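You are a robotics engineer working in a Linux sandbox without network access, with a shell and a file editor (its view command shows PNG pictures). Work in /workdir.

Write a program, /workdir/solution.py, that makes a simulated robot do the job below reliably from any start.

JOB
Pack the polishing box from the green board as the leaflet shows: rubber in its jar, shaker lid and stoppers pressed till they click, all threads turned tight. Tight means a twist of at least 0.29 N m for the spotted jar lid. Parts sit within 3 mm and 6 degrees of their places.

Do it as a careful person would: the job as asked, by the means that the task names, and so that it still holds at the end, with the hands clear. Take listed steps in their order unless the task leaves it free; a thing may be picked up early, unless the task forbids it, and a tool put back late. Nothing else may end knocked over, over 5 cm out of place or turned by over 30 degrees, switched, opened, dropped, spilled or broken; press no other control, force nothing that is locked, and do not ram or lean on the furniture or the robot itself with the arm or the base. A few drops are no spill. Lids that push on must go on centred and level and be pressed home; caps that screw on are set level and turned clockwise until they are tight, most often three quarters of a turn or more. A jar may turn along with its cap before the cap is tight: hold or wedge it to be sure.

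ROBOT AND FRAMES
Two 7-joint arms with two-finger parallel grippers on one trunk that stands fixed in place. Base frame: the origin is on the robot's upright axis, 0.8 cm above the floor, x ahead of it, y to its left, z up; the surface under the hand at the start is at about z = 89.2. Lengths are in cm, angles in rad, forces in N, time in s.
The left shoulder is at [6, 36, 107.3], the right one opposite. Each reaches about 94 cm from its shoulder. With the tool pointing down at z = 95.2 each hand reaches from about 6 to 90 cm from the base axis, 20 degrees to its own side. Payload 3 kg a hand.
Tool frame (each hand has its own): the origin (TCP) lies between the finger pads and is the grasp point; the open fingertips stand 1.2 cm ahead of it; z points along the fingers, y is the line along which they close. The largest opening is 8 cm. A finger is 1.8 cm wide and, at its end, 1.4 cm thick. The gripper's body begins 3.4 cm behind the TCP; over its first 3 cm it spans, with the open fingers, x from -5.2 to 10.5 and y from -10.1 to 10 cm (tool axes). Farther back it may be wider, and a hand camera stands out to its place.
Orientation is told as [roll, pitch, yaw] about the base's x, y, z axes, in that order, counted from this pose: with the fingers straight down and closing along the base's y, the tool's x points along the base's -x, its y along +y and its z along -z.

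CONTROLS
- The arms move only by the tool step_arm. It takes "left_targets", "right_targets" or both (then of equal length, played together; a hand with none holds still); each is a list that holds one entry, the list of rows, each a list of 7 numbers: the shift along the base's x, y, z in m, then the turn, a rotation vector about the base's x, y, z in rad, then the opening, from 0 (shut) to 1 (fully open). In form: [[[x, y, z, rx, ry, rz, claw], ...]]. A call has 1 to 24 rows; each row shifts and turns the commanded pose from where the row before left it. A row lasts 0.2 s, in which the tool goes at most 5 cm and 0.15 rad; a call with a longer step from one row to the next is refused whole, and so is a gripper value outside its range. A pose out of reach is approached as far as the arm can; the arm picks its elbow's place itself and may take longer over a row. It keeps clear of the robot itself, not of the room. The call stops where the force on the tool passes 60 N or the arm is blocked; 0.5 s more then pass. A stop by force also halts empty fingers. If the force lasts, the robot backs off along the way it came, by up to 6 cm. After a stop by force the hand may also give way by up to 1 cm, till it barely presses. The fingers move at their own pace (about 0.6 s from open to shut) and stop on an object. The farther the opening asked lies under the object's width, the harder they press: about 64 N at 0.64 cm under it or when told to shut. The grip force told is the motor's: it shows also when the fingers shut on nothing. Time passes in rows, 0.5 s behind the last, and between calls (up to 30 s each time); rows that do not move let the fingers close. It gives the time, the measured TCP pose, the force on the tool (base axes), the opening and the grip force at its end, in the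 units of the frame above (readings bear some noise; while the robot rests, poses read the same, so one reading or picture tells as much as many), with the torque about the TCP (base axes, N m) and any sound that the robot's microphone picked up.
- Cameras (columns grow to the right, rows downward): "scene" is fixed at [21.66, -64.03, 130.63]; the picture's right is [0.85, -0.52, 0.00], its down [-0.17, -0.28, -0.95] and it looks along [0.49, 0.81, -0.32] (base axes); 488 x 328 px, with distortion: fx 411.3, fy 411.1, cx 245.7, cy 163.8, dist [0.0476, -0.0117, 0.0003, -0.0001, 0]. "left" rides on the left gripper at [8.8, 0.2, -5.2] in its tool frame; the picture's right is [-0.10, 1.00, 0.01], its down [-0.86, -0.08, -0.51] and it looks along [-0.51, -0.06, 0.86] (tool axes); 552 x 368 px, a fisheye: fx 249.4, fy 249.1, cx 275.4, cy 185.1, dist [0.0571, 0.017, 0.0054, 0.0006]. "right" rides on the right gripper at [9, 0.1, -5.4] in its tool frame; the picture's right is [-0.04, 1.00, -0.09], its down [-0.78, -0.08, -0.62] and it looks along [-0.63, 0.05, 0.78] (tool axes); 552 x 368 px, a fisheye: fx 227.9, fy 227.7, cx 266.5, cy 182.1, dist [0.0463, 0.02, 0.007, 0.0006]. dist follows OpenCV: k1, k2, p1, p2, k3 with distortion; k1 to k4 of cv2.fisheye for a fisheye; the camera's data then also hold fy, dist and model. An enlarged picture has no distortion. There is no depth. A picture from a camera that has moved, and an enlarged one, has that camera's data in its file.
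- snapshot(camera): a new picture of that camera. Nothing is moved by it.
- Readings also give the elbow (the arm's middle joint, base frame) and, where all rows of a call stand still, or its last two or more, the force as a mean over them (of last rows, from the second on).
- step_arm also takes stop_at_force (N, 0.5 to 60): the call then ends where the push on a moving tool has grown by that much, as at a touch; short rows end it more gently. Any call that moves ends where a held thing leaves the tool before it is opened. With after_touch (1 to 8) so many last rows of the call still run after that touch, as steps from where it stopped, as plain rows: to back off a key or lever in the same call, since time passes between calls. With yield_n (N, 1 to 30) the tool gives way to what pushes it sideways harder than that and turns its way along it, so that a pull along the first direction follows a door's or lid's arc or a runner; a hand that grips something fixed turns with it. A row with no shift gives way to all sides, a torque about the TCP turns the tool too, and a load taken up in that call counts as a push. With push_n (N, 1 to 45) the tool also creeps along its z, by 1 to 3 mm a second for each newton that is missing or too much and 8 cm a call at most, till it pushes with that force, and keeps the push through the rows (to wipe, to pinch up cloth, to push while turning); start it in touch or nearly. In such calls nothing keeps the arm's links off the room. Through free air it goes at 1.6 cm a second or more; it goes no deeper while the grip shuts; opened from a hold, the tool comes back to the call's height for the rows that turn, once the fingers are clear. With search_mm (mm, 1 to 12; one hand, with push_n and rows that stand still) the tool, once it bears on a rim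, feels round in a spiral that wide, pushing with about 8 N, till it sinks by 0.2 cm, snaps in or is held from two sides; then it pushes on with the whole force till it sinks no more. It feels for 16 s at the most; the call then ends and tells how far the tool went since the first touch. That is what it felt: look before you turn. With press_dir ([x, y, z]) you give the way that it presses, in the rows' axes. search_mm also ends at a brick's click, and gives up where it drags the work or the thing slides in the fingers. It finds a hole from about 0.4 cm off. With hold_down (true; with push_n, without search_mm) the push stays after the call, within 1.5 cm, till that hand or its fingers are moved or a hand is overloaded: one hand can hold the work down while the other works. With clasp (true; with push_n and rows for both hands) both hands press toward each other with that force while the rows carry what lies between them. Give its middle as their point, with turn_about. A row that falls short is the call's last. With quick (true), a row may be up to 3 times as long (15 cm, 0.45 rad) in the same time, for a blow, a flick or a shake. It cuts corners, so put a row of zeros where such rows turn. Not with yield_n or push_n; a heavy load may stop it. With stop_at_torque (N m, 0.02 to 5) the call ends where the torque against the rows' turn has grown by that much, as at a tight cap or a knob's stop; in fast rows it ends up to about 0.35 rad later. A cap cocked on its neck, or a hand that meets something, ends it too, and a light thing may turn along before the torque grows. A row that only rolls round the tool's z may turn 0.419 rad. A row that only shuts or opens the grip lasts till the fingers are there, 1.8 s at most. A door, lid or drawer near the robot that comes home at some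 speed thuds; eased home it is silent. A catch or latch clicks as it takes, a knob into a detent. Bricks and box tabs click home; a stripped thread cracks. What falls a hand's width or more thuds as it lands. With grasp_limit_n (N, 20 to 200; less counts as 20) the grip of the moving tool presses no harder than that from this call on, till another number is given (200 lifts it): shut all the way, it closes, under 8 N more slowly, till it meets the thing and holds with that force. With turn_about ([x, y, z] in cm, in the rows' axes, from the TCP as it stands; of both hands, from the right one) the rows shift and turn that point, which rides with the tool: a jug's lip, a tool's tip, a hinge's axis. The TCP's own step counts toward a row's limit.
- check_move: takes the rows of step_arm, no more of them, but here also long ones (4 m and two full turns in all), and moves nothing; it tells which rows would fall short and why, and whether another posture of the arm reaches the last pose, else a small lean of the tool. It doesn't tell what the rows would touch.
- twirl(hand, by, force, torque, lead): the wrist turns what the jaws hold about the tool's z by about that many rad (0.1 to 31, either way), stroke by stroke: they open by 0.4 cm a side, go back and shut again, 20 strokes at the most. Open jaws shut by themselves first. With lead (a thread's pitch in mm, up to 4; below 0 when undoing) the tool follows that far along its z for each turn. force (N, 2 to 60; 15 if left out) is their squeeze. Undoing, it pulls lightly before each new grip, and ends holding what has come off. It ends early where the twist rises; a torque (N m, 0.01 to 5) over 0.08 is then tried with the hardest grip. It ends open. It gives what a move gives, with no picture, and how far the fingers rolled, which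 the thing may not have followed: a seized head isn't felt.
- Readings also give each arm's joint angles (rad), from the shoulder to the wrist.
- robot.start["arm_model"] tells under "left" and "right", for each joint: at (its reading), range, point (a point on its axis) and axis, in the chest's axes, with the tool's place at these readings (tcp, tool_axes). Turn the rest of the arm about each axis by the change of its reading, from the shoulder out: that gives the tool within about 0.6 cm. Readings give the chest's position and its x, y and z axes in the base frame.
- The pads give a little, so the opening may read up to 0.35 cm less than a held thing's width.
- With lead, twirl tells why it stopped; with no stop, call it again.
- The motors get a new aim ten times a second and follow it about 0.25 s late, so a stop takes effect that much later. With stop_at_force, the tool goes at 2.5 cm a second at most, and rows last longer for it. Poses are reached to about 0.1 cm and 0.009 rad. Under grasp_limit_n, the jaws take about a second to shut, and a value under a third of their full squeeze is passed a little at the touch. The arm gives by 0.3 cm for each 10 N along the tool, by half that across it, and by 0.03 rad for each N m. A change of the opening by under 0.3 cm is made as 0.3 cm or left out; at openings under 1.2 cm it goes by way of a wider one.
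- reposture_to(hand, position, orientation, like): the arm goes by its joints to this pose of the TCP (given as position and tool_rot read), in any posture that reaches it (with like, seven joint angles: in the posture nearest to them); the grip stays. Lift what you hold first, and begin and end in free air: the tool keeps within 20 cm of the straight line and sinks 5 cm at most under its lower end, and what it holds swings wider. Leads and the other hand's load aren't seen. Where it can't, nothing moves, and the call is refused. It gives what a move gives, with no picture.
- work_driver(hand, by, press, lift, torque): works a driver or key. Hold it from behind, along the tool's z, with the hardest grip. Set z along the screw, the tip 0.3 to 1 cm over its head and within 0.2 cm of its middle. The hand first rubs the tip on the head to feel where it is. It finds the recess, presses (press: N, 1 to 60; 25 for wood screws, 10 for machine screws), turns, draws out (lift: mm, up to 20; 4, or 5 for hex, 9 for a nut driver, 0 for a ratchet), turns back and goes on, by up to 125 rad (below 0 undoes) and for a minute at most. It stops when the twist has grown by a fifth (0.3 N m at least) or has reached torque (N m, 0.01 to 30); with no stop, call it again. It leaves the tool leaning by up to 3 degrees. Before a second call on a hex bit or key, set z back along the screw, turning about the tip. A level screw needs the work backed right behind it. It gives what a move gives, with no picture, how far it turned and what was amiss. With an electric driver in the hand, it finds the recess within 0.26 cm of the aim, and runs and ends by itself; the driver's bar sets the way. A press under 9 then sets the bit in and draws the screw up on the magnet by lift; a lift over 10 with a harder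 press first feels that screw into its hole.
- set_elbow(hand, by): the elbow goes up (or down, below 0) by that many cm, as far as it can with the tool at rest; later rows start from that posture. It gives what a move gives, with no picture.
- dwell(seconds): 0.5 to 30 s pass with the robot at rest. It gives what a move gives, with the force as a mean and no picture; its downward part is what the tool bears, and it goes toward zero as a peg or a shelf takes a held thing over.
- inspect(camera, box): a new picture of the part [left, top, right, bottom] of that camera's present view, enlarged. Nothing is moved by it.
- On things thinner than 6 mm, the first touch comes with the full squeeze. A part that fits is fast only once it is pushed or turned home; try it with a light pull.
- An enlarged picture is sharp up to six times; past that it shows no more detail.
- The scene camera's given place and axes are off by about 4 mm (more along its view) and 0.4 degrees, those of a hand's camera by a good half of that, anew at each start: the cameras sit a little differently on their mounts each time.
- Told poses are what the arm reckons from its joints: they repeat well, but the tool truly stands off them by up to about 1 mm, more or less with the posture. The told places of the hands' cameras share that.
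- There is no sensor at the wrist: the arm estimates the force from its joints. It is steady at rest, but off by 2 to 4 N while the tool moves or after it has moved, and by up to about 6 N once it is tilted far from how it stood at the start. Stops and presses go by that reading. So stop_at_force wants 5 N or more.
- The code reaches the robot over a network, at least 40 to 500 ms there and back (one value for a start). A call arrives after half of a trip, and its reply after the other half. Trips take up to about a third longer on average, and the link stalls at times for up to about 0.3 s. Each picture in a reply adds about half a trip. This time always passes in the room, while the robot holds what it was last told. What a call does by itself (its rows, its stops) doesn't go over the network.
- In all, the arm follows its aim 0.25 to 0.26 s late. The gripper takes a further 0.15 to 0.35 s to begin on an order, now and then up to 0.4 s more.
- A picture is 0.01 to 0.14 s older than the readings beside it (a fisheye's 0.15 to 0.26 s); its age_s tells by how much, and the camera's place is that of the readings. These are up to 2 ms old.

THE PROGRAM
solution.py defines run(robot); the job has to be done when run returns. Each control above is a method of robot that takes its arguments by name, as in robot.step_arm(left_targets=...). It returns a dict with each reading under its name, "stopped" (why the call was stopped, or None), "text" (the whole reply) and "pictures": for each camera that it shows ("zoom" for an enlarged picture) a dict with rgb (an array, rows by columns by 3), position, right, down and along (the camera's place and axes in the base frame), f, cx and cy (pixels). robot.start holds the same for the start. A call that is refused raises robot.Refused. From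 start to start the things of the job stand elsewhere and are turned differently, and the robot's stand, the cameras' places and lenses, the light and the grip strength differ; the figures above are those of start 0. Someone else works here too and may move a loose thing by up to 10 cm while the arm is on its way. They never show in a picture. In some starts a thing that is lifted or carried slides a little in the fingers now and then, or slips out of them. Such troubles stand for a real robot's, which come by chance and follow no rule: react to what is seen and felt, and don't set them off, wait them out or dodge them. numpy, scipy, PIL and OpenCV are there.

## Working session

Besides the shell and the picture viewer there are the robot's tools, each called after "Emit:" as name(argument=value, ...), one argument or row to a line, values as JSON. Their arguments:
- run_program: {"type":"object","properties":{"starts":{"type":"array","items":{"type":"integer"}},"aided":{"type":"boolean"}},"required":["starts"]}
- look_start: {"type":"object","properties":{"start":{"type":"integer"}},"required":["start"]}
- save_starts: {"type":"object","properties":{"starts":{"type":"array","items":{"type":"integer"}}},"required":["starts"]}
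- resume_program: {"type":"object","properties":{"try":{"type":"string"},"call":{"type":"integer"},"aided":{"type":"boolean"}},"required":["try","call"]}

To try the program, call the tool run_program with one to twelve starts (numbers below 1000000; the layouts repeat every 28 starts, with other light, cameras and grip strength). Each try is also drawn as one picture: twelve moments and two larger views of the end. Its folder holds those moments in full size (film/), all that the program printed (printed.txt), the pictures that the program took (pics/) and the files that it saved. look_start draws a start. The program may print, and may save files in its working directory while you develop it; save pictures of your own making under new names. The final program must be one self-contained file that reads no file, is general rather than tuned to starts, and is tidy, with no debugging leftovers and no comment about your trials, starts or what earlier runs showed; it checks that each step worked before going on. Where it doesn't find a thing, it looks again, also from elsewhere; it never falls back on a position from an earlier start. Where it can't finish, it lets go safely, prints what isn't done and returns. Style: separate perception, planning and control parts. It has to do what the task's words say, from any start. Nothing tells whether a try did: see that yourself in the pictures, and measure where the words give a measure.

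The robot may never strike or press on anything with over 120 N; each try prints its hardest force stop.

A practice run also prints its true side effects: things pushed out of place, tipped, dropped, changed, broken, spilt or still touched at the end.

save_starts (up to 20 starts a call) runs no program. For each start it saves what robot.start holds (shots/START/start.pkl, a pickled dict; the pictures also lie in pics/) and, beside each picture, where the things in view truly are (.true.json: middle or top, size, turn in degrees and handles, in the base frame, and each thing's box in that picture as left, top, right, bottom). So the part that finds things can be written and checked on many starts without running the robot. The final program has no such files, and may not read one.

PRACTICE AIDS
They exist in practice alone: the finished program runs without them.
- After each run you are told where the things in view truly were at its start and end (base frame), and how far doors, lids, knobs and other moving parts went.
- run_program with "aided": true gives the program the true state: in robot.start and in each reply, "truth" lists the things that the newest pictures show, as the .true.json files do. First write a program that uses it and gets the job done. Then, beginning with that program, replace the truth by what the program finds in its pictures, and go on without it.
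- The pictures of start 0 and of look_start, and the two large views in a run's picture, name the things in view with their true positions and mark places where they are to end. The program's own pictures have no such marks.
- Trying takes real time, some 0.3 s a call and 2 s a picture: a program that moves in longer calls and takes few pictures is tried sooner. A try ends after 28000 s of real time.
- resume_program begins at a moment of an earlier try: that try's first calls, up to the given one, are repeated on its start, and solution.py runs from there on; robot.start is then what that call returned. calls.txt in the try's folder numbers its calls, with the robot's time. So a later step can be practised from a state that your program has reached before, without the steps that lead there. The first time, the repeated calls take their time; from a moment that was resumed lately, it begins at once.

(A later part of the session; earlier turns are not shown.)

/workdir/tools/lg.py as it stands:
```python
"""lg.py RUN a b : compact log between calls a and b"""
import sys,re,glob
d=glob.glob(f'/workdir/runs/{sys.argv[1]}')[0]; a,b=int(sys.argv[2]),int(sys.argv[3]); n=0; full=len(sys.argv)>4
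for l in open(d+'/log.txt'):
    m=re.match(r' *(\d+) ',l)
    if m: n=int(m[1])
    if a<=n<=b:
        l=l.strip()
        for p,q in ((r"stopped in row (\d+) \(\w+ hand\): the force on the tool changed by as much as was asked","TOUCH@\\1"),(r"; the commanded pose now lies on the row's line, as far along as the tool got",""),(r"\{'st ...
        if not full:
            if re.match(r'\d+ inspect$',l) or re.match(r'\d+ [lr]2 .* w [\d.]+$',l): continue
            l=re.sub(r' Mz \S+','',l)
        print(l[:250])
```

```bash
cd /workdir && ./py tools/lg.py 048_start177 459 520 2>&1 | cut -c1-220 | head -70
```

```text
459 l18 [64.88,-15.69,105.28] [0,-0.13,-0.35] F [-1,2,1] w 2.02 sf TOUCH@12 stopper2@[64.9,-15.7,104.3] y-55 t10
460 l4 [65.08,-15.74,105.13] [0,-0.13,-0.33] F [2,1,9] w 1.98 {push_n: 12,search_mm: 3} went: [0.21,-0.07,-0.14] stopper2@[65,-15.7,104.2] y-56 t14
< lower True left 0.46
461 l2 [65.08,-15.74,105.16] [0,-0.13,-0.33] F [0,2,1] w 3.98   stopper2@[72,-24.5,92] y145 t92
462 l3 [65.1,-15.75,106.61] [0,-0.14,-0.35] F [0,1,0] w 3.98   stopper2@[71.8,-24.3,92] y-166 t92
463 l1 [65.07,-15.69,107.78] [0,-0.14,-0.35] F [0,2,-1] w 3.98
< run stopper: [65.07,-15.76,103.53] tilt 0 err [-6.73,8.54,11.53] tt 92
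465 l12 [50.32,-14.26,120.91] [0.13,-0.21,-1.06] F [-1,0,0] w 0
< follow_box [57.38,-20.37,92.23] true [57.4,-20.3,94.7] board [57.51,-20.47,92.23] true [57.6,-20.4,92.9]
< shows_down False [0.23,0.16]
470 l24 [56,-15.78,124.63] [0.01,0.5,-3.14] F [-1,2,0] w 0
474 l16 [61.14,-11.02,125.56] [0.25,0,-2.09] F [-2,2,0] w 0
477 l24 [60.01,-11.47,125.58] [-0.22,-0.09,0.17] F [0,1,0] w 0
478 l5 [59.85,-11.54,125.56] [-0.24,-0.04,0.36] F [-1,1,0] w 0
< shows_down False [0.37,0.2]
< confirm stopper: [71.8,-24.29,92.06] tilt 90 err [0,0.01,0.06] tt 92
> advance =========== [stopper of the polish bottle,stopper of the spirit bottle,stopper of the oil bottle] call 479 t 932 cpu 112
> run stopper: [33.94,-30.81,92.05] tilt 90 err [0.04,-0.01,0.05] tt 92 left leans [23,-68] w 2.1 at [-0.72,0,1.33] cost 3.5 to [65.07,-15.78,103.53] SEAT
481 l24 [43.33,-22.83,109.07] [0.32,-0.05,-1.99] F [-1,1,2] w 5.14
482 l18 [32.63,-30.36,108.33] [0,0.39,2.75] F [0,1,1] w 5.14
484 l9 [32.65,-30.34,95.5] [0,0.39,2.75] F [-1,1,1] w 5.14
487 l14 [32.7,-30.27,92.8] [0,0.4,2.72] F [0,1,1] w 5.14 sf
488 l3 [32.68,-30.25,92.73] [0,0.4,2.72] F [0,0,2] w 1.94 {grasp_limit_n: 22}
< take stopper: [33.9,-30.82,92.05] tilt 90 err [-0.1,-0.02,0.05] tt 92
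489 l6 [32.66,-30.24,95.36] [0,0.4,2.72] F [0,2,0] w 1.94   stopper1@[33.9,-30.8,94.7] y81 t92
490 l24 [65.29,-15.12,108] [0,-1.17,-1.92] F [0,0,-2] w 1.94   stopper1@[65,-15.9,106.6] y78 t2 SW44 ez122 q[-0.1,0.9,1,1.3,0.5,1,-1.7]
491 set_elbow [65.27,-15.15,108.05] SW23 ez125 q[0.1,0.8,0.6,1.3,0.9,1.1,-1.8]
< regard stopper: [65.02,-15.86,106.73] tilt 0 err [0.02,-0.06,0.03] tt 2 match 0.70
< sighted_place [0.08,0,0]
493 l5 [65.49,-15.02,106.58] [0,-1.17,-1.92] F [0,0,1] w 1.94   stopper1@[65.2,-15.7,105.2] y78 t2 SW24 ez124 q[0.1,0.8,0.6,1.3,0.9,1.1,-1.8]
494 l2 [65.42,-15.09,106.58] [0,-1.17,-1.92] F [0,0,1] w 1.94   SW24 ez124 q[0.1,0.8,0.6,1.3,0.9,1.1,-1.8]
< regard stopper: [65.17,-15.8,105.25] tilt 0 err [0.07,0,0.05] tt 2 match 0.74
< sighted_place [0.12,0.03,0]
496 l2 [65.42,-15.09,106.57] [0,-1.17,-1.92] F [0,0,1] w 1.94   SW24 ez124 q[0.1,0.8,0.6,1.3,0.9,1.1,-1.8]
497 l2 [65.49,-15.04,106.48] [0,-1.17,-1.92] F [0,0,0] w 1.94   SW24 ez124 q[0.1,0.8,0.6,1.3,0.9,1.1,-1.8]
> lower [65.45,-15.04,104.85]
498 l18 [65.47,-15.06,104.84] [-0.02,-1.17,-1.9] F [-1,0,2] w 1.94 sf TOUCH@16 stopper1@[65.2,-15.8,103.4] y78 t2 SW24 ez124 q[0.1,0.8,0.6,1.3,0.9,1.1,-1.8]
< lower True left -0.01
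499 l2 [65.47,-15.07,104.83] [-0.02,-1.17,-1.9] F [-1,0,1] w 3.94   SW24 ez124 q[0.1,0.8,0.6,1.3,0.9,1.1,-1.8]
500 l3 [65.43,-15.02,106.75] [-0.02,-1.17,-1.9] F [-1,1,0] w 3.94   SW24 ez124 q[0.1,0.8,0.6,1.3,0.9,1.1,-1.8]
501 l4 [65.48,-14.97,114.73] [-0.01,-1.17,-1.9] F [-1,-1,1] w 3.94   SW23 ez126 q[0.1,0.7,0.6,1.2,0.8,1.2,-1.7]
< run stopper: [65.07,-15.78,103.53] tilt 0 err [-0.13,0.02,0.13] tt 0
< shows_down True [0.79,0.41]
< confirm stopper: [65.07,-15.78,103.53] tilt 0 err [-0.13,0.02,0.13] tt 0
> advance =========== [stopper of the polish bottle,stopper of the spirit bottle,stopper of the oil bottle] call 502 t 983 cpu 116
> press stopper: [65.07,-15.78,103.53] tilt 0 err [-0.13,0.02,0.13] tt 0
504 l22 [65.46,-15.98,107.55] [0,-0.17,-0.69] F [-1,1,1] w 0
506 l13 [65.44,-16.16,105.81] [0,-0.17,-0.69] F [-2,0,2] w 0 sf TOUCH@13
507 l4 [65.47,-16.2,105.77] [0,-0.19,-0.69] F [-3,2,23] w 0 {push_n: 25}
508 l4 [65.46,-16.2,105.66] [0,-0.2,-0.69] F [-6,4,42] w 0 {push_n: 45} heard: snap polish bottle@[65.2,-15.8,98.3] y145 t0
509 l5 [65.46,-16.18,105.69] [0,-0.17,-0.69] F [-1,0,4] w 0
< press None stopper: [65.07,-15.78,103.53] tilt 0 err [-0.13,0.02,0.23] tt 0
> advance =========== [stopper of the spirit bottle,stopper of the oil bottle] call 509 t 998 cpu 117
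510 check left hand would fall short: row 11,12,13,14,15,16 (row 11: the arm would meet the other arm; short by 2.9 cm and 0.332 rad; no clear posture reaches the last pose from here; it does with the tool
> run stopper: [34.65,-22.03,92.11] tilt 180 err [-0.05,0.07,0.01] tt 180 left leans [45,-23,23,-68] w 2.1 at [-0.25,0,-0.6] cost 7 to [34.39,-22.26,92.37] rest
512 l24 [41.03,-20.75,109.15] [0.32,0.56,-2.12] F [0,1,0] w 5.05
513 l8 [34.4,-22.01,108.36] [0,0.78,-2.62] F [0,1,0] w 5.05
515 l9 [34.43,-22.01,95.55] [0,0.78,-2.62] F [0,0,0] w 5.05
517 l2 [34.41,-22.29,95.65] [0,0.78,-2.62] F [0,2,-1] w 5.05   SW27 ez128 q[0.7,0.7,0.8,1.6,-1.2,1.6,-0.8]
518 set_elbow [34.41,-22.28,95.64] SW27 ez128 q[0.7,0.7,0.8,1.6,-1.2,1.6,-0.8]
519 l16 [34.43,-22.31,92.68] [0,0.78,-2.62] F [0,2,0] w 5.05 sf  SW27 ez126 q[0.7,0.7,0.7,1.6,-1.2,1.5,-0.8]
520 l3 [34.43,-22.31,92.69] [0,0.78,-2.62] F [0,2,0] w 1.99 {grasp_limit_n: 22}  SW27 ez126 q[0.7,0.7,0.7,1.6,-1.2,1.5,-0.8]
< take stopper: [34.61,-22.15,92.11] tilt 180 err [-0.09,-0.05,0.01] tt 180
```

```bash
cd /workdir && cat src/40_parts.py
```

```text
def paint_map(view, paint):
    """How well each pixel agrees with a paint, from 0 to 1."""
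    if paint not in view.maps:
        soft = cv2.GaussianBlur((view.rgb * view.gains).astype(np.float32), (0, 0), 0.8)
        hue, saturation, value = cv2.split(cv2.cvtColor(soft, cv2.COLOR_RGB2HSV))
        hues, saturations, values = PAINTS[paint]
        off_hue = np.maximum(abs((hue - np.mean(hues) + 180) % 360 - 180) - np.ptp(hues) / 2, 0)
        misfit = ((np.radians(off_hue) * saturation / 0.07) ** 2
                  + ((saturation - saturation.clip(*saturations)) / 0.08) ** 2
                  + (np.log((value + 1) / (value.clip(*values) + 1)) / 0.25) ** 2)
        view.maps[paint] = np.exp(-misfit).astype(np.float32)
        if paint == "spotted":
            view.maps[paint] = np.minimum(2 * cv2.GaussianBlur(view.maps[paint], (0, 0), 0.3 * view.scale), 1)
        if paint in ("frill", "spotted"):
            view.maps[paint] *= speckle_map(view)
    return view.maps[paint]


def speckle_map(view):
    """How clearly the brightness round each pixel varies in all directions, from 0 to 1."""
    light = cv2.GaussianBlur(np.log(view.smooth[..., 0] + 10), (0, 0), 0.05 * view.scale)
    dx, dy = (cv2.Sobel(light, -1, *order, scale=view.scale / 8) for order in ((1, 0), (0, 1)))
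    xx, yy, xy = (cv2.GaussianBlur(product, (0, 0), 0.3 * view.scale) for product in (dx * dx, dy * dy, dx * dy))
    weakest = np.sqrt(abs(xx + yy - np.hypot(xx - yy, 2 * xy)) / 2)
    return np.clip((weakest - 0.13) / 0.17, 0, 1)


def fixed_edges(view, scene):
    """A mask of the edges of the board and the box in the view."""
    if "fixed" not in view.maps:
        edges = [(area, area.rim) for area in TERRACES + HOLES] + [(area, area.height) for area in TERRACES]
        points = np.vstack([scene.frame(area).apply(area.edge(z, 0.05)[0]) for area, z in edges])
        view.maps["fixed"] = view.stencil(points, 0.15)
    return view.maps["fixed"]


FAINT, LIKELY, SURE = 0.38, 0.5, 0.75


class Finder:
    """Finds one part in a set of views. Where it is expected, glare or shade may hide its paints."""

    def __init__(self, scene, part, views, expected=False):
        self.scene, self.part, self.views, self.expected = scene, part, views, expected
        self.kind, self.look = part.kind, part.kind.look

    def shown(self, view, points):
        return view.shows(points) & ~self.scene.hides(points, view.pose.p, self.part)

    def outline(self, view, pose):
        """The points and tangents of the outline that the view can show, and their share of it."""
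        points, tangents = self.look.outline(pose.local(view.pose.p), 0.06 * self.look.reach)
        points, tangents = pose.apply(points), tangents @ pose.R.T
        end_on = abs(np.sum(tangents * unit(points - view.pose.p), -1)) > 0.96
        seen = self.shown(view, points) & ~end_on & (sample(fixed_edges(view, self.scene), view.project(points)) == 0)
        return points[seen], tangents[seen], seen.sum() / max(len(seen), 1)

    def paint_votes(self, view, pose, shifts, thorough=False):
        """How well the part's paints show in the view, for each shift of it."""
        look, eye = self.look, pose.local(view.pose.p)
        points, paints = look.skin[look.dabs], look.paints[look.dabs]
        weights = np.maximum(np.sum(unit(eye - points) * look.normals[look.dabs], -1) - 0.2, 0)
        weights[weights > 0] *= ~look.hides(points[weights > 0], eye)
        if thorough:
            weights *= self.shown(view, pose.apply(points))
        votes, shares = [np.full(len(shifts), 0.3)], [0.01]
        for paint in set(paints[weights > 0]):
            these = (paints == paint) & (weights > 0)
            found = sample(paint_map(view, paint), view.project(pose.apply(points[these]) + shifts[:, None]))
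            votes.append(found @ weights[these] / weights[these].sum())
            shares.append(weights[these].sum() ** 0.7)
        return (np.exp(np.average(np.log(np.array(votes) + 0.15), 0, shares)) - 0.15).clip(0)

    def match(self, pose):
        """How well the views show the part's outline and paints at this pose, from 0 to 1."""
        scores, shares = [0.0], [0.1 * np.clip(len(self.views), 1, 3)]
        for view in self.views:
            points, tangents, share = self.outline(view, pose)
            if len(points) > 5:
                edges = edge_equations(view, points, tangents, 1.5 + 0.12 * view.scale_at(pose.p))[2].mean()
                paints = self.paint_votes(view, pose, np.zeros((1, 3)), True)[0]
                if self.expected:
                    paints = 0.4 + 0.6 * paints
                elif self.kind is RUBBER:
                    edges *= self.ends_there(view, pose)
                scores.append(edges * np.sqrt(paints))
                shares.append(share)
        return np.average(scores, weights=shares) / self.kind.clarity

    @staticmethod
    def ends_there(view, pose):
        """Near 1 if no frill shows round the rubber's own, as it would for a larger rubber."""
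        top = pose.apply(2.2 * Z)
        rings = np.vstack([radius * level(np.arange(32) * np.pi / 16)[:, :2] for radius in (2.3, 2.6, 2.9)])
        pixels = view.project(top) + view.scale_at(top) * rings
        outside = sample(view.stencil(pose.apply(RUBBER.look.skin), 0.4), pixels) == 0
        beyond = np.mean(outside & (sample(paint_map(view, "frill"), pixels) > 0.8))
        return np.clip((0.2 - beyond) / 0.15, 0, 1)

    def fit(self, prior, spread, frame=np.eye(3), reaches=(0.5, 0.35, 0.25, 0.15, 0.1, 0.1)):
        """Fits the outline; spread tells how far it may shift and turn along the frame's axes."""
        pose, axes = prior, np.kron(np.eye(2), frame)
        stiffness = axes / np.square(spread) @ axes.T
        for reach in reaches:
            system, pull = stiffness.copy(), stiffness @ np.r_[prior.p - pose.p, rotvec_of(prior.R @ pose.R.T)]
            for view in self.views:
                points, tangents, _ = self.outline(view, pose)
                if len(points) > 5:
                    scale = view.scale_at(pose.p)
                    slopes, misfit, weight = edge_equations(view, points, tangents, 1.2 + reach * scale)
                    rows = np.c_[slopes, np.cross(points - pose.p, slopes)]
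                    weight = 0.2 * weight / (0.4 + 0.025 * scale) ** 2
                    system, pull = system + rows.T * weight @ rows, pull + rows.T @ (weight * misfit)
            change = np.linalg.solve(system, pull)
            pose = pose.turned(turn(change[3:])).shifted(change[:3])
        return pose

    def search(self):
        """The best match anywhere in the views, and its pose."""
        spots = self.footings()
        sources = [(self.seat_guesses(), len(HOLES))]
        sources += [(self.guesses(rest, spots), 4 if len(self.headings(rest)) == 1 else 1) for rest in self.kind.rests]
        best = 0.0, None
        for count, enough in ((2, 0.8), (4, 0.75), (8, 0.65), (16, 0)):
            guesses = [guess for source, share in sources for guess in itertools.islice(source, count * share)]
            guesses.sort(key=lambda guess: -guess[0])
            poses = (pose for votes, pose in guesses if votes > max(0.35 * self.kind.clarity, 0.7 * guesses[0][0]))
            for pose in itertools.islice(filter(self.has_room, poses), 4):
                views = [view for view in self.views if view.frames(pose.p)]
                score, pose = Finder(self.scene, self.part, views).refine(pose)
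                if score > best[0] and self.has_room(pose):
                    best = score, pose
            if best[0] > enough:
                break
        return best

    def footings(self):
        """Points that a part can stand on; near a step in the ground, on both of its levels."""
        places = grid(steps(-56, 56, 0.35), steps(-38, 32, 0.35))
        floors = [(BOARD, TABLE, places[~BOARD.covers(1.08 * places)])]
        floors += [(area, area.height, places[area.covers(places - np.sign(places - area.centre))])
                   for area in (BOARD, *RACKS, INSET)]
        spots = np.vstack([self.scene.frame(area).apply(np.insert(these, 2, z, 1)) for area, z, these in floors])
        if self.scene.leaflet is not None:
            spots = spots[~LEAFLET.contains(self.scene.leaflet.local(spots + Z))]
        return spots[np.sum([view.frames(spots + Z) for view in self.views], 0) >= min(2, len(self.views))]

    @cached_property
    def marks(self):
        """For each view, how much of the part's paints, and of unexplained edges, lies round each pixel."""
        def around(image, size):
            window = (int(size) | 1,) * 2
            return cv2.blur(cv2.blur(image.astype(np.float32), window), window).clip(0)

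        maps, extent = [], norm(self.look.skin[self.look.dabs].std(0))
        known = np.vstack([part.pose.apply(part.kind.look.skin) for part in self.scene.others(self.part)] + [-Z])
        for view in self.views:
            free = 1 - view.stencil(known, 0.3)
            edges = edge_map(view, 1).max(0) / 255 * free * (1 - cv2.dilate(fixed_edges(view, self.scene), disc(1)))
            paints = [around(paint_map(view, paint) * free, 1.8 * extent * view.scale) + 0.005
                      for paint in set(self.look.paints[self.look.dabs])]
            maps.append(np.sqrt(np.max(paints, 0) * np.min(paints, 0)).clip(0, 0.3)
                        * around(edges ** 2, 1.8 * extent * view.scale).clip(0, 0.08))
        return maps

    def headings(self, rest):
        """The headings worth trying for the part when it rests so."""
        if isinstance(self.look, Brick):
            return np.arange(12) * np.pi / 12
        return [0] if abs(rest[2, 2]) > 0.99 else steps(0, 2 * np.pi, min(1.2 / self.look.reach, 0.5))[1:]

    def guesses(self, rest, spots):
        """The best rough pose in each patch of the ground, likeliest patch first, with its votes."""
        centres = spots + self.kind.shape.lift(rest) * Z
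        middles = centres + (self.look.skin[self.look.dabs].mean(0) @ rest[2]) * Z
        seen = np.array([view.frames(middles) for view in self.views])
        marks = np.array([sample(marks, view.project(middles)) for view, marks in zip(self.views, self.marks)])
        hints = (marks ** 0.25 * seen).sum(0) / (seen.sum(0) + 0.5)
        likely = np.argsort(-hints)[:np.sum(hints > 0.5 * hints.max())]
        while len(likely):
            patch = (abs(centres[likely] - centres[likely[0]]) < (3.5 if len(self.headings(rest)) == 1 else 2.2)).all(1)
            yield self.best_guess(rest, centres[likely[patch]])
            likely = likely[~patch]

    def best_guess(self, rest, centres):
        """The votes and the rough pose for the part resting so, with its middle at one of these neighbouring points."""
        poses = [Pose(centres[0], turn(heading * Z) @ rest) for heading in self.headings(rest)]
        votes = np.array([self.votes(pose, centres - centres[0]) for pose in poses])
        which, where = np.unravel_index(votes.argmax(), votes.shape)
        return votes.max(), Pose(centres[where], poses[which].R)

    def seat_guesses(self):
        """The part standing in each hole, and seated or lying on each of its hosts, with the votes for that."""
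        middle = self.kind.shape.height / 2
        poses = [self.scene.frame(hole) * Pose([*hole.centre, hole.height + middle]) for hole in HOLES]
        for pose in poses + [self.scene.box * step.place for step in self.hosted]:
            yield self.votes(pose, np.zeros((1, 3)))[0], pose
        for step, rest in itertools.product(self.hosted, self.kind.rests):
            top = next(done.top for done in self.scene.done if done.kind is step.host)
            offsets = grid(steps(-0.7, 0.7, 0.35), steps(-0.7, 0.7, 0.35), [self.kind.shape.lift(rest)])
            yield self.best_guess(rest, self.scene.box.apply(offsets + [*top.centre, top.height]))

    @cached_property
    def hosted(self):
        """The open steps that put such a part on one that is packed."""
        hosts = [step.kind for step in self.scene.done]
        return [step for step in self.scene.pending(STEPS) if step.kind is self.kind and step.host in hosts]

    def votes(self, pose, shifts):
        """A quick, lenient match for each shift of the pose."""
        votes = [np.zeros(len(shifts))]
        for view in self.views:
            if view.frames(pose.p):
                points, tangents = self.look.outline(pose.local(view.pose.p), 0.14 * self.look.reach)
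                votes.append(edge_votes(view, pose.apply(points), tangents @ pose.R.T, shifts, 0.25)
                             * np.sqrt(self.paint_votes(view, pose, shifts)))
        return np.sum(votes, 0) / (len(votes) - 0.7)

    def refine(self, pose):
        """The match and exact pose near this one: resting flat, or aslant over a step in the ground."""
        loose = (1, 1, 0.6, 0.3, 0.3, 0.3)
        slants = [self.fit(pose, loose, reaches=(0.6, 0.5, 0.4, 0.3, 0.2, 0.15, 0.1))]
        flats = [self.fit(self.laid_flat(start), (1, 1, 0.03, 0.002, 0.002, 0.3)) for start in (pose, slants[0])]
        skin = slants[0].apply(self.kind.shape.skin[::10])
        ground = self.scene.ground(skin)
        uneven = np.ptp(ground) > 0.1
        if uneven:
            uphill = unit((ground - ground.mean()) @ skin * [1, 1, 0])
            slants.append(self.fit(Pose(slants[0].p, turn(0.35 * np.cross(uphill, Z)) @ flats[1].R), loose))
        scored = [(self.match(pose) * (1.0 if self.is_stable(pose) else 0.75), pose) for pose in flats]
        scored += [(self.match(pose) * (0.9 if uneven and self.is_stable(pose) else 0.7), pose) for pose in slants]
        return max(scored, key=lambda pair: pair[0])

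    def recheck(self):
        """The part's exact pose, from views taken on the way to it; None if it has gone from its spot."""
        known = self.part.pose
        clear = [view for view in self.views if self.outline(view, known)[2] > 0.25]
        if not clear:
            return known
        score, pose = self.refine(known)
        if len(clear) > 1:
            rival = Finder(self.scene, self.part, clear).search()
            score, pose = rival if rival[0] > score + 0.12 else (score, pose)
        latest = Finder(self.scene, self.part, clear[-1:], True).match(pose)
        return pose if min(score, 1.5 * latest) > FAINT and pose.is_near(known, 1.5, np.pi) else None

    def shows_down(self, depth, least=LIKELY):
        """Whether the views show the part down in its seat, not missing or caught on the rim, by depth higher."""
        pose = self.part.pose
        if self.kind.soft:
            return np.mean([self.paint_votes(view, pose, np.zeros((1, 3))) for view in self.views]) > 0.3
        play = (0.1, 0.1, 0.1, 0.02, 0.02, 0.02)
        seated, caught = (self.match(self.fit(pose.shifted(rise * Z), play)) for rise in (0, depth))
        return seated > max(caught, least)

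    def in_hand(self, held, bumped):
        """The part's pose in the frame of the tool that holds it.

        It may have slid or swung from held, the more likely so if it has bumped into something.
        """
        tool = self.views[0].tool
        if self.kind.soft or (not bumped and self.outline(self.views[0], tool * held)[2] < 0.3):
            return held
        fits = [(max(self.match(tool * held), FAINT - 0.1) + (0 if bumped else 0.15), tool * held)]
        for slide in (0, 0.4, 0.8, -0.4):
            pose = self.fit((tool * held).shifted(-slide * Z), (0.003, 0.003, 0.2, 0.001, 0.001, 0.001))
            fits.append((self.match(pose) - 0.1 * abs(slide), pose))
        for swings, slides, give in (((0,), (0, 0.5), 0.004), ((-0.2, 0, 0.2), (0, 0.6), 0.1),
                                     ((-0.9, -0.65, -0.4, 0.4, 0.65, 0.9), (0.3,), 0.1)):
            if max(score for score, _ in fits) < 0.9:
                for swing, slide in itertools.product(swings, slides):
                    guess = (tool * held.turned(turn(swing * Y), PAD_MIDDLE * Z)).shifted(-slide * Z)
                    pose = self.fit(guess, (0.15, 0.05, 0.15, 0.004, give, 0.004), tool.R)
                    fits.append((self.match(pose) - 0.15 - 0.1 * (abs(swing) + slide) - give / 2, pose))
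        return tool.inverse() * max(fits, key=lambda fit: fit[0])[1]

    def is_hosted(self, pose):
        return any(self.scene.is_seated(step, pose) for step in self.hosted)

    def is_stable(self, pose):
        """Whether the part rests on its host, or on the ground all round its middle without sinking into it."""
        if self.is_hosted(pose):
            return True
        skin = pose.apply(self.kind.shape.skin[::3])
        outward = 0.2 * unit((skin - pose.p) * [1, 1, 0])
        grounds = np.array([self.scene.ground(skin + shift) for shift in (-outward, outward)])
        feet = skin[skin[:, 2] < grounds.max(0) + 0.22] - pose.p
        return (len(feet) > 0 and (skin[:, 2] < grounds.min(0) - 0.3).mean() < 0.01
                and (feet @ level(np.arange(16) * np.pi / 8).T).max(0).min() > -0.15)

    def laid_flat(self, pose):
        """The nearest pose in which the part rests on level ground or on its host."""
        shape, up = self.kind.shape, pose.R[2]
        if isinstance(shape, Brick):
            ups = np.vstack([np.eye(3), -np.eye(3)])
        else:
            ups = np.array([rest[2, 2] * Z + norm(rest[2, :2]) * unit(up * [1, 1, 0]) for rest in self.kind.rests])
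        axes = shortest_turn(pose.R @ ups[(ups @ up).argmax()], Z) @ pose.R
        if self.is_hosted(pose):
            return Pose(pose.p, axes)
        heights = np.unique(self.scene.ground(pose.apply(shape.skin[::20]))) + shape.lift(axes)
        return Pose([*pose.p[:2], heights[abs(heights - pose.p[2]).argmin()]], axes)

    def has_room(self, pose):
        """Whether the part can lie so without reaching into the box or another thing."""
        points = pose.apply(0.8 * self.kind.shape.skin[::20])
        taken = points[:, 2] < self.scene.ground(points) - 1.2
        for shape, other in self.scene.solids(self.part):
            taken |= shape.contains(other.local(points))
        return taken.mean() < 0.08 or self.is_hosted(pose)


def sighted_place(scene, seat, view):
    """The seat's pose as this view shows the box, which takes a view from well above, or the part that it lies on."""
    if seat.step is None:
        return seat.pose
    box, match = fit_frame(scene, scene.box, box_edges(scene, 0.15), view)
    steep = scene.box.local(view.pose.p)[2] > DECK + (12 if seat.step.host else 5)
    place = (box if steep and match > 0.4 else scene.box) * seat.step.place
    for host in (part for part in scene.parts if part.kind is seat.step.host):
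        finder = Finder(scene, host, [view], True)
        pose = finder.fit(Pose([*place.p[:2], host.pose.p[2]], host.pose.R), (0.08, 0.08, 0.01, 0.001, 0.001, 0.001))
        if finder.match(pose) > LIKELY and norm((pose.p - place.p)[:2]) < 0.28:
            place = Pose([*pose.p[:2], place.p[2]], place.R)
    return place
```

```bash
cd /workdir && cat exp/log.py | head -150; cat tools/lg.py; ls runs | sed 's/_start.*//' | sort | uniq -c | tail -22
```

```text
# ---- dev harness ----
import pickle,time,traceback,builtins,base64,zlib
cv2.setNumThreads(1)
TN={'stone polish bottle':'polish bottle','stone spirit bottle':'spirit bottle','stone oil bottle':'oil bottle','small rubber jar':'jar','small polishing rubber':'rubber','pumice shaker':'shaker','short polish brush':'brush','small cork block':'cork block','cork stopper':'stopper'}
class G: log=None; n=0; t=0; truth={}; packer=None; ev=None; depth=0; texts=set(); fresh=[]
def L(*a): print(' '*G.depth+' '.join(str(x) for x in a),file=G.log)
def r2(v,d=2): return [round(float(x),d)+0 for x in v]
def note_truth(T):
    out=[]; G.fresh=T
    for t in T:
        name=TN.get(t['name'],t['name']); c=np.array(t['centre'])
        if name=='stopper':
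            old=[k for k in G.truth if k.startswith('stopper')]
            near=[k for k in old if norm(np.array(G.truth[k]['centre'])-c)<1.2]
            gone=[k for k in old if all(norm(np.array(G.truth[k]['centre'])-u['centre'])>=1.2 for u in T if u['name']==t['name'])]
            name=near[0] if near else f'stopper{len(old)}' if len(old)<3 else min(gone or old,key=lambda k:(-G.truth[k].get('moved',0) if G.truth[k].get('moved',0)>G.n-8 else 0,norm(np.array(G.truth[k]['centre'])-c)))
        o=G.truth.get(name); t=dict(t); G.truth[name]=t
        t['ref']=o['ref'] if o else (c,t.get('tilt',0)); t['moved']=o['moved'] if o else 0
        if norm(t['ref'][0]-c)>.15 or abs(t['ref'][1]-t.get('tilt',0))>2:
            t['ref']=(c,t.get('tilt',0)); t['moved']=G.n; out.append(f"{name}@{t['centre']} y{t.get('yaw')} t{t.get('tilt',0)}")
    return out
def sw(r,h,least=22):
    a=G.packer.body.arms[h]; T=Pose(r[h+'_position'],Rotation.from_euler('xyz',r[h+'_tool_rot']).as_matrix()@DOWN); w=a.postures(*stack([T])).wrist[0]-a.shoulder
    el=np.array(r[h+'_elbow'])-a.shoulder; u=unit(w); el-=u*(el@u); up=unit(Z-u*u[2]); s=np.degrees(np.arctan2(el@np.cross(up,u),el@up))
    return [f"SW{s:.0f} ez{r[h+'_elbow'][2]:.0f} q{r2(r[h+'_joint angles'],1)}"]*int(abs(s)>=least)
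class Proxy:
    def __init__(s,r): s.r=r; s.start=r.start; s.Refused=r.Refused
    def __getattr__(s,k):
        def f(**a):
            try: r=getattr(s.r,k)(**a)
            except s.r.Refused as e: G.n+=1; L(G.n,k,'REFUSED',e); raise
            G.n+=1; G.t=r.get('t',G.t); mv=note_truth(r.get('truth') or [])
            if k=='step_arm':
                h='left' if 'left_targets' in a else 'right'; o={x:v for x,v in a.items() if 'targets' not in x and x!='press_dir'}
                extra=[l for l in r['text'].split('\n') if not re.match(r'(t:|left_|right_|chest|left joints|right joints|hardest press|stops so far)',l)]
                L(f"{G.n} {G.t:.0f}s {h[0]}{len(a[h+'_targets'][0])}",r[h+'_position'],r2(r[h+'_tool_rot']),'F',r2(r[h+'_ft_force'],0),'Mz',r[h+'_moment'][2],'w',r[h+'_grip_width'],o or '','|'.join(extra)[:230],*mv,*sw(r,h))
            elif k in ('set_elbow','reposture_to'): L(G.n,k,r[a['hand']+'_position'],*sw(r,a['hand'],0),*mv,r['stopped'] or '')
            elif k=='check_move':
                if 'every row is in reach' not in r['text']: L(G.n,'check',r['text'][:200].replace('\n','|'))
            else: L(G.n,k,*mv)
            return r
        return f
pp=lambda P:None if P is None else (P.p,P.R)
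def state():
    k=G.packer; s=k.scene
    return dict(n=G.n,box=pp(s.box),board=pp(s.board),leaflet=pp(s.leaflet),parts=[(pp(p.pose),bool(p.packed)) for p in s.parts],done=[STEPS.index(x) for x in s.done],
      hands={n:(pp(h.aim),h.opening,pp(h.lens_offset)) for n,h in k.body.hands.items()},truth=dict(G.truth),gains={n:h.gains for n,h in k.body.hands.items()})
def event(kind,**a): pickle.dump(dict(kind=kind,**state(),**a),G.ev); G.ev.flush()
def err(part,pose=None):
    pose=pose or part.pose
    if pose is None: return f'{part.kind.name}: none'
    T=[t for n,t in G.truth.items() if n.rstrip('012')==part.kind.name]; s=f'{part.kind.name}: {r2(pose.p)} tilt {np.degrees(angle_between(pose.axis,Z)):.0f}'
    if T: t=min(T,key=lambda t:norm(pose.p-t['centre'])); s+=f" err {r2(pose.p-t['centre'])} true tilt {t.get('tilt',0)}"
    return s
def hook(cls,name,before=None,after=None):
    f=getattr(cls,name) if cls else globals()[name]
    def g(*a,**k):
        if before: L('>',name,before(*a,**k))
        G.depth+=1; G.stack.append(name)
        try: r=f(*a,**k)
        except Setback as e: L('!',name,e); raise
        finally: G.depth-=1; G.stack.pop()
        if after: L('<',name,after(r,*a,**k))
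        return r
    setattr(cls,name,g) if cls else globals().__setitem__(name,g)
MAXSET=7; G.setbacks=0; G.stack=[]; G.carry=None
lean=lambda P:int(np.degrees(angle_between(P.axis,-Z))+.5)*(1 if P.R[2,0]>=0 else -1)
def _adv(k,p):
    if G.setbacks>=MAXSET: raise Setback('dev limit')
    event('advance',clutter=k.scene.clutter.astype(np.float32),readings={x:v for x,v in k.body.hands['left'].readings.items() if x!='pictures'}); return f'=========== {[s.name for s in p]} call {G.n} t {G.t:.0f} cpu {time.process_time():.0f}'
def _run(c):
    G.carry=c; m=c.move; return f'{err(c.part)} {c.hand.name} leans {[lean(r.tool) for r in m.reaches]} w {m.grasp.width if m.grasp else "DRAG"} at {m.grasp and r2(m.grasp.tool.p)} cost {m.cost:.1f} to {r2(m.seat.pose.p)} {"SEAT" if m.seat.step else "rest"}'
def _pic(v,h,*a):
    c=G.carry; event('view',hand=h.name,tool=pp(v.tool),opening=v.opening,scale=v.scale,stack=list(G.stack),part=c and c.scene.parts.index(c.part),held=c and pp(getattr(c,"held",None)),step=c and c.move.seat.step and STEPS.index(c.move.seat.step))
_p=Hand.picture
def _picture(h,*a): v=_p(h,*a); _pic(v,h); return v
Hand.picture=_picture
hook(Packer,'advance',_adv)
hook(Carry,'run',_run,lambda r,c:err(c.part))
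hook(Drag,'run',_run,lambda r,c:err(c.part))
hook(Carry,'take',None,lambda r,c:err(c.part))
hook(Carry,'regard',None,lambda v,c,*a:err(c.part,c.hand.pose*c.held)+f' match {Finder(c.scene,c.part,[v],True).match(v.tool*c.held):.2f}')
hook(Carry,'lower',lambda c,s,p,*_:r2(p.p),lambda r,c,s,p,*_:f'{r} left {c.hand.pose.p[2]-p.p[2]:.2f}')
hook(Carry,'set_aside',lambda c:'')
hook(None,'sighted_place',None,lambda r,sc,s,v:r2(r.p-s.pose.p))
hook(Lookout,'locate',lambda l,p:err(p),lambda r,l,p:err(p))
hook(Lookout,'follow_box',None,lambda r,l:f"{r2(l.scene.box.p)} true {G.truth.get('fitted polishing box',{}).get('centre')} board {r2(l.scene.board.apply(.2*Y))} true {G.truth.get('baize work board',{}).get('centre')}")
hook(Closer,'tighten',None,lambda r,c,*w:f"{r and round(r,2)} {r2(w[0],0)} rel {G.truth and (G.truth['spotted jar lid']['yaw']-G.truth['jar']['yaw'])%360}")
hook(Closer,'take_lid',None,lambda r,c:f"grip {r[0].reading('grip_force')}")
hook(Lookout,'review',lambda l:'')
hook(Lookout,'confirm',None,lambda r,l,p,*a:err(p))
hook(Finder,'shows_down',None,lambda r,f,s,*_:f'{r} '+(f.kind.name+' ')*('review' in G.stack)+str(r2([f.match(f.fit(f.part.pose.shifted(z*Z),(.1,.1,.1,.02,.02,.02))) for z in (0,s)])))
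hook(Lookout,'survey',None,lambda r,l,*a:'\n'.join([f"box {r2(l.scene.box.p)} {np.degrees(heading_of(l.scene.box.R[:,0])):.1f} true {[(t['centre'],t['yaw']) for n,t in G.truth.items() if 'box' in n]} clutter {len(l.scene.clutter)}"]+[err(p) for p in l.scene.parts]))
for n in ('press','screw'): hook(Closer,n,lambda c:err(c.part),lambda r,c:f'{r} '+err(c.part))
def print(*a,**k):
    a=[str(x) for x in a]
    if 'file' in k or re.match('Stuck|Stopped|Not done|The box|.*Error',a[0],re.S): builtins.print(*[x[:60] if 'Not done' in x else x for x in a],**k)
    if 'file' not in k: L('PRINT',*a); G.setbacks+='Looking again' in a[0]
_i=Packer.__init__
def _init(k,robot):
    _i(k,robot); G.packer=k
    if RESUME:
        S=RESUME; P=lambda x:x and Pose(*x); s=k.scene; s.board=P(S.get('board',S['box'])); s.box,s.leaflet,s.clutter=P(S['box']),P(S['leaflet']),S['clutter'].astype(float); G.n=S['n']; G.truth=S['truth']
        for p,(a,b) in zip(s.parts,S['parts']): p.pose=P(a); p.packed=min((x for x in STEPS if x.kind is p.kind),key=lambda x:norm((s.box*x.place).p-p.pose.p)) if b else None
        for n,h in k.body.hands.items(): a,h.opening,o=S['hands'][n]; h.aim,h.lens_offset=P(a),P(o); h.readings.update(S['readings']); h.gains=S.get('gains',{}).get(n,h.gains)
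        k.lookout.survey=lambda *a:None
        if S.get('count'):
            adv=k.advance; left=[S['count']]
            def limited(p):
                if not left[0]: raise Setback('enough')
                left[0]-=1; return adv(p)
            k.advance=limited
Packer.__init__=_init
RESUME=None
_main=run
def run(robot):
    G.log=open('log.txt','w',buffering=1); G.ev=open('events.pkl','wb'); p=Proxy(robot)
    if RESUME: p.start=RESUME['start']
    else: note_truth(robot.start.get('truth') or [])
    pickle.dump(dict(p.start),open('start.pkl','wb'))
    try: _main(p)
    except Exception: L(traceback.format_exc()); print(traceback.format_exc()[-200:])
    L('END',G.n,G.t,'cpu',time.process_time()); event('end')
_t=Closer.twist
def _tw(h,a,r,**o):
    v=_t(h,a,r,**o)
    if r==2: G.tw.append(round(float(v),2))
    return v
Closer.twist=staticmethod(_tw); G.tw=[]
_ti=Closer.tighten
def _tig(s,*w):
    G.tw=[]; r=_ti(s,*w); L('BOX',G.tw); return r
Closer.tighten=_tig
hook(Closer,'wedge',None,lambda r,c,h,*a:f"BOX {lean(h.pose)} {r2(h.reading('moment'))} {r2(h.force,0)} {r2(h.pose.p)}")
"""lg.py RUN a b : compact log between calls a and b"""
import sys,re,glob
d=glob.glob(f'/workdir/runs/{sys.argv[1]}')[0]; a,b=int(sys.argv[2]),int(sys.argv[3]); n=0; full=len(sys.argv)>4
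for l in open(d+'/log.txt'):
    m=re.match(r' *(\d+) ',l)
    if m: n=int(m[1])
    if a<=n<=b:
        l=l.strip()
        for p,q in ((r"stopped in row (\d+) \(\w+ hand\): the force on the tool changed by as much as was asked","TOUCH@\\1"),(r"; the commanded pose now lies on the row's line, as far along as the tool got",""),(r"\{'stop_at_force': 6.0\}","sf"),(r"stopped in row \d+ \(\w+ hand\): ",""),(r"\.0\b",""),(", ",","),("'",""),(r"the \w+ tool went since the first touch","went"),("true tilt","tt"),(r" \d+s "," "),(r"; the commanded pose[^|]*","")): l=re.sub(p,q,l)
        if not full:
            if re.match(r'\d+ inspect$',l) or re.match(r'\d+ [lr]2 .* w [\d.]+$',l): continue
            l=re.sub(r' Mz \S+','',l)
        print(l[:250])
      6 027
      6 028
     12 029
      1 030
      1 031
      1 032
      1 033
      1 034
      1 035
     12 036
     12 037
     12 038
      1 039
     12 040
     12 041
     12 042
      4 043
      1 044
      8 045
      8 046
      1 047
     10 048
```

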